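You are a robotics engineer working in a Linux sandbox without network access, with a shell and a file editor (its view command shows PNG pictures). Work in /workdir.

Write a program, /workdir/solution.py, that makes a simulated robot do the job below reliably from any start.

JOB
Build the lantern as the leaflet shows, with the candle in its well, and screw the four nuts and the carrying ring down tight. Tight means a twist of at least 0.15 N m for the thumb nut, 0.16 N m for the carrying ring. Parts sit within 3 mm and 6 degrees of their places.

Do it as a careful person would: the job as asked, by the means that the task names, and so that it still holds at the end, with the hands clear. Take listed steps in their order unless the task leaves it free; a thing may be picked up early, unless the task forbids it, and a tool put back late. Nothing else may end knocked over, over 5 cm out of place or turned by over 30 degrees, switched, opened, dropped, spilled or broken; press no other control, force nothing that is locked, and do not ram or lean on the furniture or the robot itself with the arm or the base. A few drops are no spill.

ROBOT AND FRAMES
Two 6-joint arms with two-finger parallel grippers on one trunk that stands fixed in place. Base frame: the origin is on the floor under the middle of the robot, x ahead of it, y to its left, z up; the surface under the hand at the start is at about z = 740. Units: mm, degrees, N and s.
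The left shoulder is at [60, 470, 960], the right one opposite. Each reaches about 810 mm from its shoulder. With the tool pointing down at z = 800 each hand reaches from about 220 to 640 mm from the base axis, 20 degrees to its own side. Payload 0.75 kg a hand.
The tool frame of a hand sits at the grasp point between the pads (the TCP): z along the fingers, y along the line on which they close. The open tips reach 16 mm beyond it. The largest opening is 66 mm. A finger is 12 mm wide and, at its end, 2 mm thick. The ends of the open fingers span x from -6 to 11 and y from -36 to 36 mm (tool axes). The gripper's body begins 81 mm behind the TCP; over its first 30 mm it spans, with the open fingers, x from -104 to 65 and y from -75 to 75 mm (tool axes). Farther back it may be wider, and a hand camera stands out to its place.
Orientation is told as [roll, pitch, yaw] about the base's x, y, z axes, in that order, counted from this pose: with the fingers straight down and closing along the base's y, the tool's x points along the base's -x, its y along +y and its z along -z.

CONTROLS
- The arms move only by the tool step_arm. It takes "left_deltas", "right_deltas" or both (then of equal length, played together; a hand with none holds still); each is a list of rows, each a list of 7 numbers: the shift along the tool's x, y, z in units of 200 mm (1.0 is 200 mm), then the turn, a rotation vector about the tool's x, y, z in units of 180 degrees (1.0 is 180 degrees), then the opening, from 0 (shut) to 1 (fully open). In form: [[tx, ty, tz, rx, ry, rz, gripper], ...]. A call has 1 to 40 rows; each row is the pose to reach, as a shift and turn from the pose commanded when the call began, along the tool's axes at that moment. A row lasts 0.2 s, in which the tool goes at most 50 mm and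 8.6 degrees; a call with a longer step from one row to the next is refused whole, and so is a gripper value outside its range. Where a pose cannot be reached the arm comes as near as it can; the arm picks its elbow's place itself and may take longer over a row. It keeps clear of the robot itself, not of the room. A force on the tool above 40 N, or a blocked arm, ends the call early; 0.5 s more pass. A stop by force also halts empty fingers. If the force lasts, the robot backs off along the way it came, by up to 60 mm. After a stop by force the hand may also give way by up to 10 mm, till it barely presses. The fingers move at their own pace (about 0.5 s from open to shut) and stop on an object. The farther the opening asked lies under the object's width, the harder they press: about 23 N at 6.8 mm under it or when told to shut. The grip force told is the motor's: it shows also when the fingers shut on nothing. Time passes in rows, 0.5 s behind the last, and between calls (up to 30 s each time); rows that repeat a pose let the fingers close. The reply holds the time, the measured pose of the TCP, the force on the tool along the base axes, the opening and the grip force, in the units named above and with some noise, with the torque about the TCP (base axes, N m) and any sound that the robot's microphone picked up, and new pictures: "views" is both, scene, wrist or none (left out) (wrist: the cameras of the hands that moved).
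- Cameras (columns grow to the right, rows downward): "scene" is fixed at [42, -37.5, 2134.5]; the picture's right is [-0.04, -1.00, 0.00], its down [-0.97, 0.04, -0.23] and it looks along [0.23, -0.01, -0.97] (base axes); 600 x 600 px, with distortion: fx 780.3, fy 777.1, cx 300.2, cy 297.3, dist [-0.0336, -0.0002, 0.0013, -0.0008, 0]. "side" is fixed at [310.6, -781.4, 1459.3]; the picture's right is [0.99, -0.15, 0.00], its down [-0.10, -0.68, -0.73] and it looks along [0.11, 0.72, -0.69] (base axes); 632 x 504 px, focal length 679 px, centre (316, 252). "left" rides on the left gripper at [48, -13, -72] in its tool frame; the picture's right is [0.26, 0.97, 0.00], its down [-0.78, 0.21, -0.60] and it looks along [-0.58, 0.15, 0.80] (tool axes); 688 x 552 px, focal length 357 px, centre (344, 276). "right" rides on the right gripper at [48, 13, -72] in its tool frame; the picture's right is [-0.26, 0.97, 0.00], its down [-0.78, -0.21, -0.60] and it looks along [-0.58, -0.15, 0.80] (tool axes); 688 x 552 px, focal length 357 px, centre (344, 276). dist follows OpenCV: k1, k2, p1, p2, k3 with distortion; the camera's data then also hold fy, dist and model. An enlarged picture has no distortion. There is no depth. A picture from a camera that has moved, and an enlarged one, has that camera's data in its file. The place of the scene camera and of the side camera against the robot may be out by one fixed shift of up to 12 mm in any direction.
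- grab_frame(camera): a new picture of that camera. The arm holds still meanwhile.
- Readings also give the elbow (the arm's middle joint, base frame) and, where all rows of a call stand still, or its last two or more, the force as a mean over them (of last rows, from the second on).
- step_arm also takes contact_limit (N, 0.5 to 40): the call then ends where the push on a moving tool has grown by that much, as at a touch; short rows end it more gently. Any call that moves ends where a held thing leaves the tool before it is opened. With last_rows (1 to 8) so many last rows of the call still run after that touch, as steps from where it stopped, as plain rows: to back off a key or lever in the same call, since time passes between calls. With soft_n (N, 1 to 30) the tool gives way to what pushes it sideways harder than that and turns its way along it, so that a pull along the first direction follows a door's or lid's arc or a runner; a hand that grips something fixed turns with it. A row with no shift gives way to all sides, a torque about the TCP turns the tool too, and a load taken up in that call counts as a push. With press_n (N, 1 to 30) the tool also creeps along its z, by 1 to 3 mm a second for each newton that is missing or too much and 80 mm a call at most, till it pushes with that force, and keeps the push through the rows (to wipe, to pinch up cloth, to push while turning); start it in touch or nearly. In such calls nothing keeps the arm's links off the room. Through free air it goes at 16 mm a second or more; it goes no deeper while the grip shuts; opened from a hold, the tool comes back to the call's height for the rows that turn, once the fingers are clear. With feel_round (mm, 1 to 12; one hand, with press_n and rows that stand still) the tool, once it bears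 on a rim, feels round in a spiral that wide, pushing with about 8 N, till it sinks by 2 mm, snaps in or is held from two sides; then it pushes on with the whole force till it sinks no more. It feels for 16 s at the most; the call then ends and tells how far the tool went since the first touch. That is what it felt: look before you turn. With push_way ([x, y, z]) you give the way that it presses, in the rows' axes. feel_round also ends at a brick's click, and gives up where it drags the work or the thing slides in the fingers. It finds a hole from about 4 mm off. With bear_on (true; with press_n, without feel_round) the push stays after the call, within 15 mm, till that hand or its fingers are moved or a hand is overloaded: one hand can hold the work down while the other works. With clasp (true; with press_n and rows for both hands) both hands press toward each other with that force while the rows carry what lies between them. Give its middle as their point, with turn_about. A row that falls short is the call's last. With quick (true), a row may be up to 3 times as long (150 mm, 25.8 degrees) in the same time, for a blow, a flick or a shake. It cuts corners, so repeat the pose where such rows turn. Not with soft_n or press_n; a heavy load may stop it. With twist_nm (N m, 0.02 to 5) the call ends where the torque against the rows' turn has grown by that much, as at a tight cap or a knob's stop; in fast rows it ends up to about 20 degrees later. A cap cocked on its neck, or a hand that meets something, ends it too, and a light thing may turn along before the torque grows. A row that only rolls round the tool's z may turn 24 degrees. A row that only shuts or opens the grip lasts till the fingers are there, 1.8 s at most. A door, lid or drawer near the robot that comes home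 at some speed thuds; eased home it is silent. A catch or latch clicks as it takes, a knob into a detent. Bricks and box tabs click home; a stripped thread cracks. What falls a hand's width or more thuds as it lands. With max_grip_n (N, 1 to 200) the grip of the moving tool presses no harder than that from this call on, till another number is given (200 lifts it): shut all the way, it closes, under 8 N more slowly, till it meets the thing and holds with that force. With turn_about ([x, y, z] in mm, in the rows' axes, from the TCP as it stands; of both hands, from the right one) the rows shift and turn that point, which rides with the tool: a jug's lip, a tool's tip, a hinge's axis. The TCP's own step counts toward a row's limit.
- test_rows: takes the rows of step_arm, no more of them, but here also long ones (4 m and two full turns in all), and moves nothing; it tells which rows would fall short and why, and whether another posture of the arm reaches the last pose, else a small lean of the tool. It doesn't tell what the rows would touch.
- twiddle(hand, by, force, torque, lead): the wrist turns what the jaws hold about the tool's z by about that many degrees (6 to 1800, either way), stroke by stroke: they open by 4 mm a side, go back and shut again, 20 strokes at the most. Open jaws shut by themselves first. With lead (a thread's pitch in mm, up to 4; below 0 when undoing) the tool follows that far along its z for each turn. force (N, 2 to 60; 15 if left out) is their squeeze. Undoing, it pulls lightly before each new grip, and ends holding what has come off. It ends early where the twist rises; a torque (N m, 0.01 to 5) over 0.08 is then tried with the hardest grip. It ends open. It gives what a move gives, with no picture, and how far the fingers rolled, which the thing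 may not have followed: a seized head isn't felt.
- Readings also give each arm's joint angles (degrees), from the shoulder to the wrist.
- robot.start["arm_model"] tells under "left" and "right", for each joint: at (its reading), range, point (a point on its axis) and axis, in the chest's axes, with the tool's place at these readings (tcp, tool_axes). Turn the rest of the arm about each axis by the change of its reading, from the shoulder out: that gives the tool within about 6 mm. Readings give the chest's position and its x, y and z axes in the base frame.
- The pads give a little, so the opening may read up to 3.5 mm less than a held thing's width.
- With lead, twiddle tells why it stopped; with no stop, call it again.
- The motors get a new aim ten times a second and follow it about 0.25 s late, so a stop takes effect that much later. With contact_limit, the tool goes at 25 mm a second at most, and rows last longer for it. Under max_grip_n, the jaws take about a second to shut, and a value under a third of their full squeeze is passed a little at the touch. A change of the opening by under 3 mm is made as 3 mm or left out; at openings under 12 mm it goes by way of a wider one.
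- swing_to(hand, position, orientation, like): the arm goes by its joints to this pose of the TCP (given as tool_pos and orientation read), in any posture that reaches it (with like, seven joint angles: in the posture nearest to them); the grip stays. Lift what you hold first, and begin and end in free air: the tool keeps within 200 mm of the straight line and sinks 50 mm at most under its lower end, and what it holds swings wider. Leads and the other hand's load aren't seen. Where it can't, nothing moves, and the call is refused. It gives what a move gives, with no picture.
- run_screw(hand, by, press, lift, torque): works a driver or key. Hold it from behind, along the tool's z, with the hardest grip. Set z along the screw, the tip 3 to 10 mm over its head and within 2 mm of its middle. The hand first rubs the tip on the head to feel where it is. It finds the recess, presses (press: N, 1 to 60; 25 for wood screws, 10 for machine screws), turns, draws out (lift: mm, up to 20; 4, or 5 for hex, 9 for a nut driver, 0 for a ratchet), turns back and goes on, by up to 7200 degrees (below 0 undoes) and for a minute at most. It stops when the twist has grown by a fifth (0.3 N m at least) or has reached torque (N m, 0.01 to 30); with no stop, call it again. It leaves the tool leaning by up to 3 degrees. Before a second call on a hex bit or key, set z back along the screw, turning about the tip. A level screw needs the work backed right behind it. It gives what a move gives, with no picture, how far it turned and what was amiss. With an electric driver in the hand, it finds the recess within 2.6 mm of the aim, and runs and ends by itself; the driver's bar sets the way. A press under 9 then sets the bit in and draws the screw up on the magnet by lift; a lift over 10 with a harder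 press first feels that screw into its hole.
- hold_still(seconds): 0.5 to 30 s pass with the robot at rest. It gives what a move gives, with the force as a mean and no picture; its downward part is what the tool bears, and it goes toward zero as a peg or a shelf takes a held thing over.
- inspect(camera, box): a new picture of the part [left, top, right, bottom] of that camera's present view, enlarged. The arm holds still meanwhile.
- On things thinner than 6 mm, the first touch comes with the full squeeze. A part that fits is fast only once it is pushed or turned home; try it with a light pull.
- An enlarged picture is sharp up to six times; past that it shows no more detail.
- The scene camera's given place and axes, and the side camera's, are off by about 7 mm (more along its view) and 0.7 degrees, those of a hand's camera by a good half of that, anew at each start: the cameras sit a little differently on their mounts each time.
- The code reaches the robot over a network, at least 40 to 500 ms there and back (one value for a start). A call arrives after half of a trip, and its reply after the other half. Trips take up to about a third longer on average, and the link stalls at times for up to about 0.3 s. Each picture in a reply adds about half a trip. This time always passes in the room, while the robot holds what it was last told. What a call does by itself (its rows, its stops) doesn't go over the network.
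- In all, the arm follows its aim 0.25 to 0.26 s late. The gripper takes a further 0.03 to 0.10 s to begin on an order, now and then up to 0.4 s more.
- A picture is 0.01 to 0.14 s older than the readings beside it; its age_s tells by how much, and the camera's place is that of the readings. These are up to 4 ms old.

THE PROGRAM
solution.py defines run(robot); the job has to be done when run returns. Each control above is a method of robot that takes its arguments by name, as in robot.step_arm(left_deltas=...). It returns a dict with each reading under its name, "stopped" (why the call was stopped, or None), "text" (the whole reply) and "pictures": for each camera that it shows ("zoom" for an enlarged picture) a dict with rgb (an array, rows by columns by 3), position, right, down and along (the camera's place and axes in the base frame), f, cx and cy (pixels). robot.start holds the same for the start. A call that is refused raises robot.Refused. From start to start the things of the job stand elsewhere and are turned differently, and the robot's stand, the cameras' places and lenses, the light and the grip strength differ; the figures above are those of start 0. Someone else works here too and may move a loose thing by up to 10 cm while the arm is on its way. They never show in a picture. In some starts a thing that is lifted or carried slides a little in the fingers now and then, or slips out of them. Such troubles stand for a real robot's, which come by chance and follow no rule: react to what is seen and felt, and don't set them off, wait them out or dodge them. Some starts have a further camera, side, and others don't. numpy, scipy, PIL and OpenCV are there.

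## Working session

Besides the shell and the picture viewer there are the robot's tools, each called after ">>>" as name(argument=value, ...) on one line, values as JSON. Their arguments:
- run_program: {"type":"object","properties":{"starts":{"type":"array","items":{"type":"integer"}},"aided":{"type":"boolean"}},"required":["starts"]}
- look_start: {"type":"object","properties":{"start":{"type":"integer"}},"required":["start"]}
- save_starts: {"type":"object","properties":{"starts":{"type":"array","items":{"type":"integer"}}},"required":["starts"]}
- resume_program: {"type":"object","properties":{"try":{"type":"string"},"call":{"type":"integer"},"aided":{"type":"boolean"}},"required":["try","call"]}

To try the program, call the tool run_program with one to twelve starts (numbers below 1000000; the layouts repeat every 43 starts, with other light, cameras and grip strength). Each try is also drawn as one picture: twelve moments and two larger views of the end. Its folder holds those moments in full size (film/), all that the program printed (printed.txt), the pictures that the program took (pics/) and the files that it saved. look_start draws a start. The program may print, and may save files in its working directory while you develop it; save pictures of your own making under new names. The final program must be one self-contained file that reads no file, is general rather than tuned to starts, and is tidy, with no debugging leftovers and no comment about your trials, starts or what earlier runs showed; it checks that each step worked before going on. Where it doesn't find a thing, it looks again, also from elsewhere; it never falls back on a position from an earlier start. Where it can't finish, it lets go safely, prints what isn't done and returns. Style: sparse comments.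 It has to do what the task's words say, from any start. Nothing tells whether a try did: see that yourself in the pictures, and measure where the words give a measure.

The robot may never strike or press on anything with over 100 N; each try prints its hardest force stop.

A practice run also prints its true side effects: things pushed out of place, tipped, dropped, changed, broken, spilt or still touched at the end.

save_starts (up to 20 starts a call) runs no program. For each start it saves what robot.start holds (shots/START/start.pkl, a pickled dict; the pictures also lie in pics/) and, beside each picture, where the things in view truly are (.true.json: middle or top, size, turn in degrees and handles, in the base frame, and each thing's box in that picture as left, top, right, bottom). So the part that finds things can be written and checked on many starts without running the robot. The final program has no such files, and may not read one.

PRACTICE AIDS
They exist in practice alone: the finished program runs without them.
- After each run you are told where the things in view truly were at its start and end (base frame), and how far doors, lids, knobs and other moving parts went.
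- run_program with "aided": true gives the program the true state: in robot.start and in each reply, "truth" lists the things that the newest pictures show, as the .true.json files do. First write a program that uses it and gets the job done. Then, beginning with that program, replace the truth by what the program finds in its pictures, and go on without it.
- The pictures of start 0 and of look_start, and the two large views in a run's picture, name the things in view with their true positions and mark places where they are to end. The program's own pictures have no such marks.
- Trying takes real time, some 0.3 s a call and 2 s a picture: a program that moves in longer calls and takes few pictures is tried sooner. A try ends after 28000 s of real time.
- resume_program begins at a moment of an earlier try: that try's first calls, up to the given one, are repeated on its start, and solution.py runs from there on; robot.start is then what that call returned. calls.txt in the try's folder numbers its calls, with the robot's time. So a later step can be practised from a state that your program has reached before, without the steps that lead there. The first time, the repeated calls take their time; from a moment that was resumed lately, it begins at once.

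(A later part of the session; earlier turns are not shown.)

>>> run_program(starts=[28,14,38,18,25,26,31,33], aided=true)

```text
start 28: the program ran to its end; ended at 1988 s after 1311 calls; force stops 0; side effects: none; picture: runs/035_start28/film.png
truly, at the start (base frame, mm): lantern base middle [432.0, -126.0, 819.0], turned 112.0 degrees; grooved corner post middle [560.0, -280.0, 810.0], turned -90.0 degrees; lantern pane middle [480.0, 50.0, 803.0], turned -90.0 degrees; grooved corner post middle [630.0, -280.0, 810.0], turned 0.0 degrees; lantern pane middle [530.0, 50.0, 803.0], turned -90.0 degrees; grooved corner post middle [560.0, -350.0, 810.0], turned 0.0 degrees; lantern pane middle [580.0, 50.0, 803.0], turned -90.0 degrees; grooved corner post middle [630.0, -350.0, 810.0], turned 90.0 degrees; lantern pane middle [630.0, 50.0, 803.0], turned -90.0 degrees; flameless pillar candle middle [342.0, 102.0, 778.0], turned 6.0 degrees; lantern roof middle [615.0, -472.0, 774.0], turned -5.0 degrees; copper cowl middle [461.0, 261.0, 748.0], turned 69.0 degrees; thumb nut middle [376.0, -282.0, 746.0], turned -86.0 degrees; thumb nut middle [660.0, -123.0, 746.0], turned 91.0 degrees; thumb nut middle [333.0, -272.0, 746.0], turned 5.0 degrees; thumb nut middle [680.0, -169.0, 746.0], turned -146.0 degrees
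truly, at the end (base frame, mm): lantern base middle [402.0, -115.0, 819.0], turned 70.0 degrees; grooved corner post middle [372.0, -51.0, 819.0], turned -110.0 degrees; lantern pane middle [449.0, -133.0, 821.0], turned -110.0 degrees; grooved corner post middle [338.0, -145.0, 819.0], turned -20.0 degrees; lantern pane middle [355.0, -98.0, 821.0], turned -110.0 degrees; grooved corner post middle [432.0, -180.0, 819.0], turned 70.0 degrees; lantern pane middle [385.0, -163.0, 821.0], turned 160.0 degrees; grooved corner post middle [467.0, -85.0, 819.0], turned 160.0 degrees; lantern pane middle [420.0, -68.0, 821.0], turned -20.0 degrees; flameless pillar candle middle [401.0, -116.0, 797.0], turned 2.0 degrees; lantern roof middle [402.0, -115.0, 913.0], turned 70.0 degrees; copper cowl middle [402.0, -115.0, 931.0], turned -27.0 degrees; thumb nut middle [338.0, -145.0, 893.0], turned -95.0 degrees; thumb nut middle [466.0, -85.0, 893.0], turned 128.0 degrees; thumb nut middle [432.0, -179.0, 893.0], turned -20.0 degrees; thumb nut middle [372.0, -51.0, 893.0], turned -144.0 degrees
#1111 t1715 trouble in install: the ring has moved
The lantern is built.
DONE t1988 [0.25, 0.24, 0.26, 0.24, 0.35]

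start 14: the program ran to its end; ended at 3555 s after 1816 calls; force stops 0; side effects: none; picture: runs/035_start14/film.png
truly, at the start (base frame, mm): lantern base middle [545.0, 80.0, 819.0], turned -85.0 degrees; grooved corner post middle [510.0, -80.0, 810.0], turned -90.0 degrees; lantern pane middle [430.0, 250.0, 803.0], turned -90.0 degrees; grooved corner post middle [580.0, -80.0, 810.0], turned 0.0 degrees; lantern pane middle [480.0, 250.0, 803.0], turned -90.0 degrees; grooved corner post middle [510.0, -150.0, 810.0], turned 0.0 degrees; lantern pane middle [530.0, 250.0, 803.0], turned -90.0 degrees; grooved corner post middle [580.0, -150.0, 810.0], turned 90.0 degrees; lantern pane middle [580.0, 250.0, 803.0], turned -90.0 degrees; flameless pillar candle middle [368.0, 162.0, 778.0], turned -91.0 degrees; lantern roof middle [402.0, -198.0, 774.0], turned -80.0 degrees; copper cowl middle [527.0, 401.0, 748.0], turned -67.0 degrees; thumb nut middle [299.0, 177.0, 746.0], turned 121.0 degrees; thumb nut middle [414.0, 48.0, 746.0], turned 15.0 degrees; thumb nut middle [281.0, 104.0, 746.0], turned 137.0 degrees; thumb nut middle [319.0, 56.0, 746.0], turned 138.0 degrees
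truly, at the end (base frame, mm): lantern base middle [335.0, -31.0, 819.0], turned -94.0 degrees; grooved corner post middle [288.0, 23.0, 819.0], turned -94.0 degrees; lantern pane middle [285.0, -27.0, 821.0], turned -94.0 degrees; grooved corner post middle [281.0, -77.0, 819.0], turned -4.0 degrees; lantern pane middle [331.0, -81.0, 821.0], turned 176.0 degrees; grooved corner post middle [380.0, -84.0, 819.0], turned 86.0 degrees; lantern pane middle [339.0, 19.0, 821.0], turned 175.0 degrees; grooved corner post middle [388.0, 15.0, 819.0], turned 176.0 degrees; lantern pane middle [385.0, -35.0, 821.0], turned -94.0 degrees; flameless pillar candle middle [333.0, -31.0, 797.0], turned -111.0 degrees; lantern roof middle [335.0, -31.0, 913.0], turned -95.0 degrees; copper cowl middle [334.0, -31.0, 931.0], turned -123.0 degrees; thumb nut middle [281.0, -77.0, 893.0], turned 74.0 degrees; thumb nut middle [388.0, 16.0, 893.0], turned -24.0 degrees; thumb nut middle [381.0, -84.0, 893.0], turned 81.0 degrees; thumb nut middle [288.0, 23.0, 893.0], turned 104.0 degrees
#1569 t3052 trouble in ferry: the ring was not grasped
#1582 t3087 trouble in ferry: the ring was not grasped
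#1590 t3110 trouble in ferry: the ring has moved
The lantern is built.
DONE t3555 [0.2, 0.22, 0.22, 0.22, 0.22, 0.19, 0.13, 0.15, 0.17, 0.21, 0.26, 0.3]

start 38: the program ran to its end; ended at 698 s after 328 calls; force stops 0; side effects: none; picture: runs/035_start38/film.png
truly, at the start (base frame, mm): lantern base middle [483.0, -8.0, 819.0], turned -62.0 degrees; grooved corner post middle [460.0, -180.0, 810.0], turned -90.0 degrees; lantern pane middle [380.0, 150.0, 803.0], turned -90.0 degrees; grooved corner post middle [530.0, -180.0, 810.0], turned 0.0 degrees; lantern pane middle [430.0, 150.0, 803.0], turned -90.0 degrees; grooved corner post middle [460.0, -250.0, 810.0], turned 0.0 degrees; lantern pane middle [480.0, 150.0, 803.0], turned -90.0 degrees; grooved corner post middle [530.0, -250.0, 810.0], turned 90.0 degrees; lantern pane middle [530.0, 150.0, 803.0], turned -90.0 degrees; flameless pillar candle middle [503.0, 337.0, 778.0], turned 121.0 degrees; lantern roof middle [489.0, -370.0, 774.0], turned -12.0 degrees; copper cowl middle [266.0, 277.0, 748.0], turned 77.0 degrees; thumb nut middle [260.0, -118.0, 746.0], turned -28.0 degrees; thumb nut middle [350.0, -248.0, 746.0], turned 100.0 degrees; thumb nut middle [312.0, 22.0, 746.0], turned -127.0 degrees; thumb nut middle [305.0, 85.0, 746.0], turned 75.0 degrees
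truly, at the end (base frame, mm): lantern base middle [447.0, 3.0, 829.0], turned -64.0 degrees; grooved corner post middle [460.0, -180.0, 810.0], turned -90.0 degrees; lantern pane middle [380.0, 150.0, 803.0], turned -90.0 degrees; grooved corner post middle [530.0, -180.0, 810.0], turned 0.0 degrees; lantern pane middle [430.0, 150.0, 803.0], turned -90.0 degrees; grooved corner post middle [460.0, -250.0, 810.0], turned 0.0 degrees; lantern pane middle [476.0, 151.0, 803.0], turned -90.0 degrees; grooved corner post middle [530.0, -250.0, 810.0], turned 90.0 degrees; lantern pane middle [530.0, 150.0, 803.0], turned -90.0 degrees; flameless pillar candle middle [503.0, 337.0, 778.0], turned 121.0 degrees; lantern roof middle [489.0, -370.0, 774.0], turned -12.0 degrees; copper cowl middle [266.0, 277.0, 748.0], turned 77.0 degrees; thumb nut middle [260.0, -118.0, 746.0], turned -28.0 degrees; thumb nut middle [350.0, -248.0, 746.0], turned 100.0 degrees; thumb nut middle [284.0, -227.0, 746.0], turned -157.0 degrees; thumb nut middle [373.0, 298.0, 746.0], turned 105.0 degrees
#91 t148 trouble in move_base: the base did not arrive
#97 t172 trouble in move_base: the base is not where it was
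#166 t339 trouble in move_base: the base is not where it was
#234 t495 trouble in move_base: the base is not where it was
#328 t698 trouble in search: the base was not found
stopped

start 18: the program ran to its end; ended at 2332 s after 1575 calls; force stops 0; side effects: none; picture: runs/035_start18/film.png
truly, at the start (base frame, mm): lantern base middle [428.0, -60.0, 819.0], turned -158.0 degrees; grooved corner post middle [410.0, -230.0, 810.0], turned -90.0 degrees; lantern pane middle [330.0, 100.0, 803.0], turned -90.0 degrees; grooved corner post middle [480.0, -230.0, 810.0], turned 0.0 degrees; lantern pane middle [380.0, 100.0, 803.0], turned -90.0 degrees; grooved corner post middle [410.0, -300.0, 810.0], turned 0.0 degrees; lantern pane middle [430.0, 100.0, 803.0], turned -90.0 degrees; grooved corner post middle [480.0, -300.0, 810.0], turned 90.0 degrees; lantern pane middle [480.0, 100.0, 803.0], turned -90.0 degrees; flameless pillar candle middle [255.0, 24.0, 778.0], turned 113.0 degrees; lantern roof middle [390.0, -414.0, 774.0], turned -89.0 degrees; copper cowl middle [559.0, 204.0, 748.0], turned -57.0 degrees; thumb nut middle [296.0, -284.0, 746.0], turned -99.0 degrees; thumb nut middle [568.0, -243.0, 746.0], turned 34.0 degrees; thumb nut middle [271.0, -126.0, 746.0], turned -111.0 degrees; thumb nut middle [274.0, -207.0, 746.0], turned 144.0 degrees
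truly, at the end (base frame, mm): lantern base middle [312.0, -91.0, 819.0], turned 175.0 degrees; grooved corner post middle [267.0, -36.0, 819.0], turned -95.0 degrees; lantern pane middle [307.0, -140.0, 821.0], turned -6.0 degrees; grooved corner post middle [257.0, -136.0, 819.0], turned -5.0 degrees; lantern pane middle [316.0, -41.0, 821.0], turned 175.0 degrees; grooved corner post middle [357.0, -146.0, 819.0], turned 85.0 degrees; lantern pane middle [262.0, -86.0, 821.0], turned -96.0 degrees; grooved corner post middle [366.0, -45.0, 819.0], turned 175.0 degrees; lantern pane middle [361.0, -96.0, 821.0], turned -95.0 degrees; flameless pillar candle middle [311.0, -91.0, 797.0], turned 138.0 degrees; lantern roof middle [311.0, -90.0, 913.0], turned -6.0 degrees; copper cowl middle [311.0, -89.0, 931.0], turned -93.0 degrees; thumb nut middle [357.0, -145.0, 893.0], turned -109.0 degrees; thumb nut middle [366.0, -46.0, 893.0], turned 21.0 degrees; thumb nut middle [257.0, -136.0, 893.0], turned -65.0 degrees; thumb nut middle [267.0, -36.0, 893.0], turned 140.0 degrees
#201 t345 trouble in install: the candle is not where it was
The lantern is built.
DONE t2332 [0.23, 0.22, 0.22, 0.26, 0.21, 0.22, 0.24, 0.21, 0.25]

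start 25: the program ran to its end; ended at 2223 s after 1261 calls; force stops 0; side effects: none; picture: runs/035_start25/film.png
truly, at the start (base frame, mm): lantern base middle [468.0, -23.0, 819.0], turned 162.0 degrees; grooved corner post middle [460.0, -180.0, 810.0], turned -90.0 degrees; lantern pane middle [380.0, 150.0, 803.0], turned -90.0 degrees; grooved corner post middle [530.0, -180.0, 810.0], turned 0.0 degrees; lantern pane middle [430.0, 150.0, 803.0], turned -90.0 degrees; grooved corner post middle [460.0, -250.0, 810.0], turned 0.0 degrees; lantern pane middle [480.0, 150.0, 803.0], turned -90.0 degrees; grooved corner post middle [530.0, -250.0, 810.0], turned 90.0 degrees; lantern pane middle [530.0, 150.0, 803.0], turned -90.0 degrees; flameless pillar candle middle [257.0, 171.0, 778.0], turned -75.0 degrees; lantern roof middle [510.0, -401.0, 774.0], turned -136.0 degrees; copper cowl middle [412.0, 288.0, 748.0], turned 109.0 degrees; thumb nut middle [320.0, -141.0, 746.0], turned 6.0 degrees; thumb nut middle [272.0, -15.0, 746.0], turned -96.0 degrees; thumb nut middle [620.0, -229.0, 746.0], turned -168.0 degrees; thumb nut middle [599.0, -162.0, 746.0], turned -110.0 degrees
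truly, at the end (base frame, mm): lantern base middle [302.0, -8.0, 819.0], turned 157.0 degrees; grooved corner post middle [275.0, 57.0, 819.0], turned -113.0 degrees; lantern pane middle [256.0, 11.0, 821.0], turned -113.0 degrees; grooved corner post middle [237.0, -35.0, 819.0], turned -23.0 degrees; lantern pane middle [283.0, -54.0, 821.0], turned 157.0 degrees; grooved corner post middle [329.0, -74.0, 819.0], turned 67.0 degrees; lantern pane middle [322.0, 38.0, 821.0], turned -23.0 degrees; grooved corner post middle [367.0, 19.0, 819.0], turned 157.0 degrees; lantern pane middle [349.0, -28.0, 821.0], turned -113.0 degrees; flameless pillar candle middle [303.0, -7.0, 797.0], turned -83.0 degrees; lantern roof middle [302.0, -7.0, 913.0], turned -113.0 degrees; copper cowl middle [303.0, -7.0, 931.0], turned 86.0 degrees; thumb nut middle [236.0, -35.0, 893.0], turned 55.0 degrees; thumb nut middle [329.0, -73.0, 893.0], turned -110.0 degrees; thumb nut middle [367.0, 19.0, 893.0], turned -160.0 degrees; thumb nut middle [275.0, 58.0, 893.0], turned -76.0 degrees
#431 t787 trouble in install: the arm was stopped on its way
The lantern is built.
DONE t2222 [0.27, 0.25, 0.29, 0.24, 0.29]

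start 26: the program ran to its end; ended at 2040 s after 1374 calls; force stops 0; side effects: none; picture: runs/035_start26/film.png
truly, at the start (base frame, mm): lantern base middle [328.0, -21.0, 819.0], turned 24.0 degrees; grooved corner post middle [460.0, -180.0, 810.0], turned -90.0 degrees; lantern pane middle [380.0, 150.0, 803.0], turned -90.0 degrees; grooved corner post middle [530.0, -180.0, 810.0], turned 0.0 degrees; lantern pane middle [430.0, 150.0, 803.0], turned -90.0 degrees; grooved corner post middle [460.0, -250.0, 810.0], turned 0.0 degrees; lantern pane middle [480.0, 150.0, 803.0], turned -90.0 degrees; grooved corner post middle [530.0, -250.0, 810.0], turned 90.0 degrees; lantern pane middle [530.0, 150.0, 803.0], turned -90.0 degrees; flameless pillar candle middle [350.0, 374.0, 778.0], turned 146.0 degrees; lantern roof middle [435.0, -378.0, 774.0], turned -88.0 degrees; copper cowl middle [533.0, 263.0, 748.0], turned -177.0 degrees; thumb nut middle [395.0, -148.0, 746.0], turned 124.0 degrees; thumb nut middle [232.0, -283.0, 746.0], turned -31.0 degrees; thumb nut middle [259.0, -189.0, 746.0], turned -83.0 degrees; thumb nut middle [494.0, -72.0, 746.0], turned -98.0 degrees
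truly, at the end (base frame, mm): lantern base middle [298.0, -27.0, 819.0], turned 0.0 degrees; grooved corner post middle [249.0, 23.0, 819.0], turned -91.0 degrees; lantern pane middle [298.0, -77.0, 821.0], turned -1.0 degrees; grooved corner post middle [248.0, -77.0, 819.0], turned -1.0 degrees; lantern pane middle [248.0, -26.0, 821.0], turned -91.0 degrees; grooved corner post middle [348.0, -78.0, 819.0], turned 90.0 degrees; lantern pane middle [300.0, 23.0, 821.0], turned 180.0 degrees; grooved corner post middle [349.0, 23.0, 819.0], turned 179.0 degrees; lantern pane middle [349.0, -27.0, 821.0], turned -91.0 degrees; flameless pillar candle middle [299.0, -26.0, 797.0], turned 98.0 degrees; lantern roof middle [298.0, -26.0, 913.0], turned -1.0 degrees; copper cowl middle [299.0, -27.0, 931.0], turned 140.0 degrees; thumb nut middle [249.0, 23.0, 893.0], turned 140.0 degrees; thumb nut middle [348.0, -77.0, 893.0], turned -45.0 degrees; thumb nut middle [248.0, -77.0, 893.0], turned -86.0 degrees; thumb nut middle [349.0, 23.0, 893.0], turned -99.0 degrees
#1189 t1769 trouble in ferry: the ring has moved
The lantern is built.
DONE t2040 [0.24, 0.25, 0.24, 0.26, 0.22, 0.24, 0.25]

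start 31: the program ran to its end; ended at 728 s after 397 calls; force stops 0; side effects: none; picture: runs/035_start31/film.png
truly, at the start (base frame, mm): lantern base middle [382.0, -50.0, 819.0], turned 117.0 degrees; grooved corner post middle [510.0, -180.0, 810.0], turned -90.0 degrees; lantern pane middle [430.0, 150.0, 803.0], turned -90.0 degrees; grooved corner post middle [580.0, -180.0, 810.0], turned 0.0 degrees; lantern pane middle [480.0, 150.0, 803.0], turned -90.0 degrees; grooved corner post middle [510.0, -250.0, 810.0], turned 0.0 degrees; lantern pane middle [530.0, 150.0, 803.0], turned -90.0 degrees; grooved corner post middle [580.0, -250.0, 810.0], turned 90.0 degrees; lantern pane middle [580.0, 150.0, 803.0], turned -90.0 degrees; flameless pillar candle middle [402.0, 371.0, 778.0], turned 146.0 degrees; lantern roof middle [477.0, -378.0, 774.0], turned -15.0 degrees; copper cowl middle [621.0, -21.0, 748.0], turned -89.0 degrees; thumb nut middle [364.0, -376.0, 746.0], turned 86.0 degrees; thumb nut middle [640.0, -311.0, 746.0], turned 146.0 degrees; thumb nut middle [401.0, -261.0, 746.0], turned -4.0 degrees; thumb nut middle [295.0, -184.0, 746.0], turned 170.0 degrees
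truly, at the end (base frame, mm): lantern base middle [323.0, -19.0, 819.0], turned 75.0 degrees; grooved corner post middle [288.0, 43.0, 819.0], turned -105.0 degrees; lantern pane middle [310.0, -67.0, 821.0], turned 165.0 degrees; grooved corner post middle [358.0, -80.0, 819.0], turned 75.0 degrees; lantern pane middle [275.0, -5.0, 821.0], turned -105.0 degrees; grooved corner post middle [262.0, -54.0, 819.0], turned -15.0 degrees; lantern pane middle [336.0, 30.0, 821.0], turned 164.0 degrees; grooved corner post middle [385.0, 16.0, 819.0], turned 165.0 degrees; lantern pane middle [372.0, -32.0, 821.0], turned -105.0 degrees; flameless pillar candle middle [324.0, -19.0, 797.0], turned 115.0 degrees; lantern roof middle [324.0, -18.0, 913.0], turned 75.0 degrees; copper cowl middle [621.0, -21.0, 748.0], turned -89.0 degrees; thumb nut middle [364.0, -376.0, 746.0], turned 86.0 degrees; thumb nut middle [640.0, -311.0, 746.0], turned 146.0 degrees; thumb nut middle [401.0, -261.0, 746.0], turned -4.0 degrees; thumb nut middle [295.0, -184.0, 746.0], turned 170.0 degrees
#364 t686 trouble in ferry: the cowl cannot be brought to its place
#369 t696 trouble in ferry: the cowl cannot be brought to its place
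#373 t696 trouble in ferry: the cowl cannot be brought to its place
#377 t696 trouble in ferry: the cowl cannot be brought to its place
#381 t696 trouble in ferry: the cowl cannot be brought to its place
#385 t696 trouble in ferry: the cowl cannot be brought to its place
#389 t696 trouble in ferry: the cowl cannot be brought to its place
#393 t696 trouble in ferry: the cowl cannot be brought to its place
#397 t696 trouble in ferry: the cowl cannot be brought to its place
stopped

start 33: the program ran to its end; ended at 623 s after 286 calls; force stops 0; side effects: none; picture: runs/035_start33/film.png
truly, at the start (base frame, mm): lantern base middle [455.0, -38.0, 819.0], turned -152.0 degrees; grooved corner post middle [460.0, -180.0, 810.0], turned -90.0 degrees; lantern pane middle [380.0, 150.0, 803.0], turned -90.0 degrees; grooved corner post middle [530.0, -180.0, 810.0], turned 0.0 degrees; lantern pane middle [430.0, 150.0, 803.0], turned -90.0 degrees; grooved corner post middle [460.0, -250.0, 810.0], turned 0.0 degrees; lantern pane middle [480.0, 150.0, 803.0], turned -90.0 degrees; grooved corner post middle [530.0, -250.0, 810.0], turned 90.0 degrees; lantern pane middle [530.0, 150.0, 803.0], turned -90.0 degrees; flameless pillar candle middle [345.0, 287.0, 778.0], turned 146.0 degrees; lantern roof middle [308.0, -351.0, 774.0], turned -113.0 degrees; copper cowl middle [314.0, -117.0, 748.0], turned -94.0 degrees; thumb nut middle [284.0, 91.0, 746.0], turned 111.0 degrees; thumb nut middle [320.0, 38.0, 746.0], turned -66.0 degrees; thumb nut middle [274.0, -174.0, 746.0], turned 73.0 degrees; thumb nut middle [590.0, -272.0, 746.0], turned 167.0 degrees
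truly, at the end (base frame, mm): lantern base middle [295.0, -39.0, 819.0], turned -179.0 degrees; grooved corner post middle [244.0, 10.0, 819.0], turned -89.0 degrees; lantern pane middle [380.0, 150.0, 803.0], turned -90.0 degrees; grooved corner post middle [514.0, -135.0, 759.0], turned -90.0 degrees; lantern pane middle [430.0, 150.0, 803.0], turned -90.0 degrees; grooved corner post middle [346.0, -88.0, 819.0], turned 91.0 degrees; lantern pane middle [480.0, 150.0, 803.0], turned -90.0 degrees; grooved corner post middle [344.0, 12.0, 819.0], turned -180.0 degrees; lantern pane middle [530.0, 150.0, 803.0], turned -90.0 degrees; flameless pillar candle middle [345.0, 287.0, 778.0], turned 146.0 degrees; lantern roof middle [308.0, -351.0, 774.0], turned -113.0 degrees; copper cowl middle [432.0, -350.0, 748.0], turned -124.0 degrees; thumb nut middle [284.0, 91.0, 746.0], turned 111.0 degrees; thumb nut middle [324.0, -206.0, 746.0], turned -97.0 degrees; thumb nut middle [274.0, -174.0, 746.0], turned 73.0 degrees; thumb nut middle [590.0, -272.0, 746.0], turned 167.0 degrees
#169 t314 trouble in lower: the post was not seen in the hand
#186 t360 trouble in install: the arm was stopped on its way
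#207 t402 trouble in ferry: the post cannot be brought to its place
#225 t447 trouble in ferry: the post cannot be brought to its place
#235 t481 trouble in ferry: the post cannot be brought to its place
#253 t526 trouble in ferry: the post cannot be brought to its place
#271 t570 trouble in ferry: the post cannot be brought to its place
#279 t599 trouble in ferry: the post cannot be brought to its place
#286 t623 trouble in ferry: the post cannot be brought to its place
stopped
```

```bash
cd /workdir; cat solution.py; ls dev dev/src; wc -l dev/src/* dev/sol.py
```

```text
import sys; sys.path.insert(0,'/workdir/dev')
from hj import *
def run(robot):
    D.left=9
    finish(begin(robot))
dev:
__pycache__
build.sh
cal.pkl
chaos.py
col.pkl
dims.py
dry.py
dryall.sh
h.py
hj.py
ld.py
lg
lib0.py
mont.py
mv
p1.py
plot.py
sol.py
src
src_v1
src_v2
src_v3
src_v4
src_v5
src_v6
src_v7
src_v8
t1.py
t10.py
t11.py
t12.py
t13.py
t14.py
t2.py
t20.py
t21.py
t22.py
t23.py
t24.py
t25.py
t3.py
t30.py
t4.py
t5.py
t6.py
t7.py
t8.py
t9.py
tab.py
tq.py
vis0.py
x_torque.py

dev/src:
10_geom.py
20_shapes.py
30_view.py
40_world.py
45_find.py
50_arm.py
60_plan.py
70_hands.py
80_job.py
   146 dev/src/10_geom.py
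   287 dev/src/20_shapes.py
   162 dev/src/30_view.py
   346 dev/src/40_world.py
   221 dev/src/45_find.py
   241 dev/src/50_arm.py
   232 dev/src/60_plan.py
   283 dev/src/70_hands.py
   543 dev/src/80_job.py
  2461 dev/sol.py
  4922 total
```

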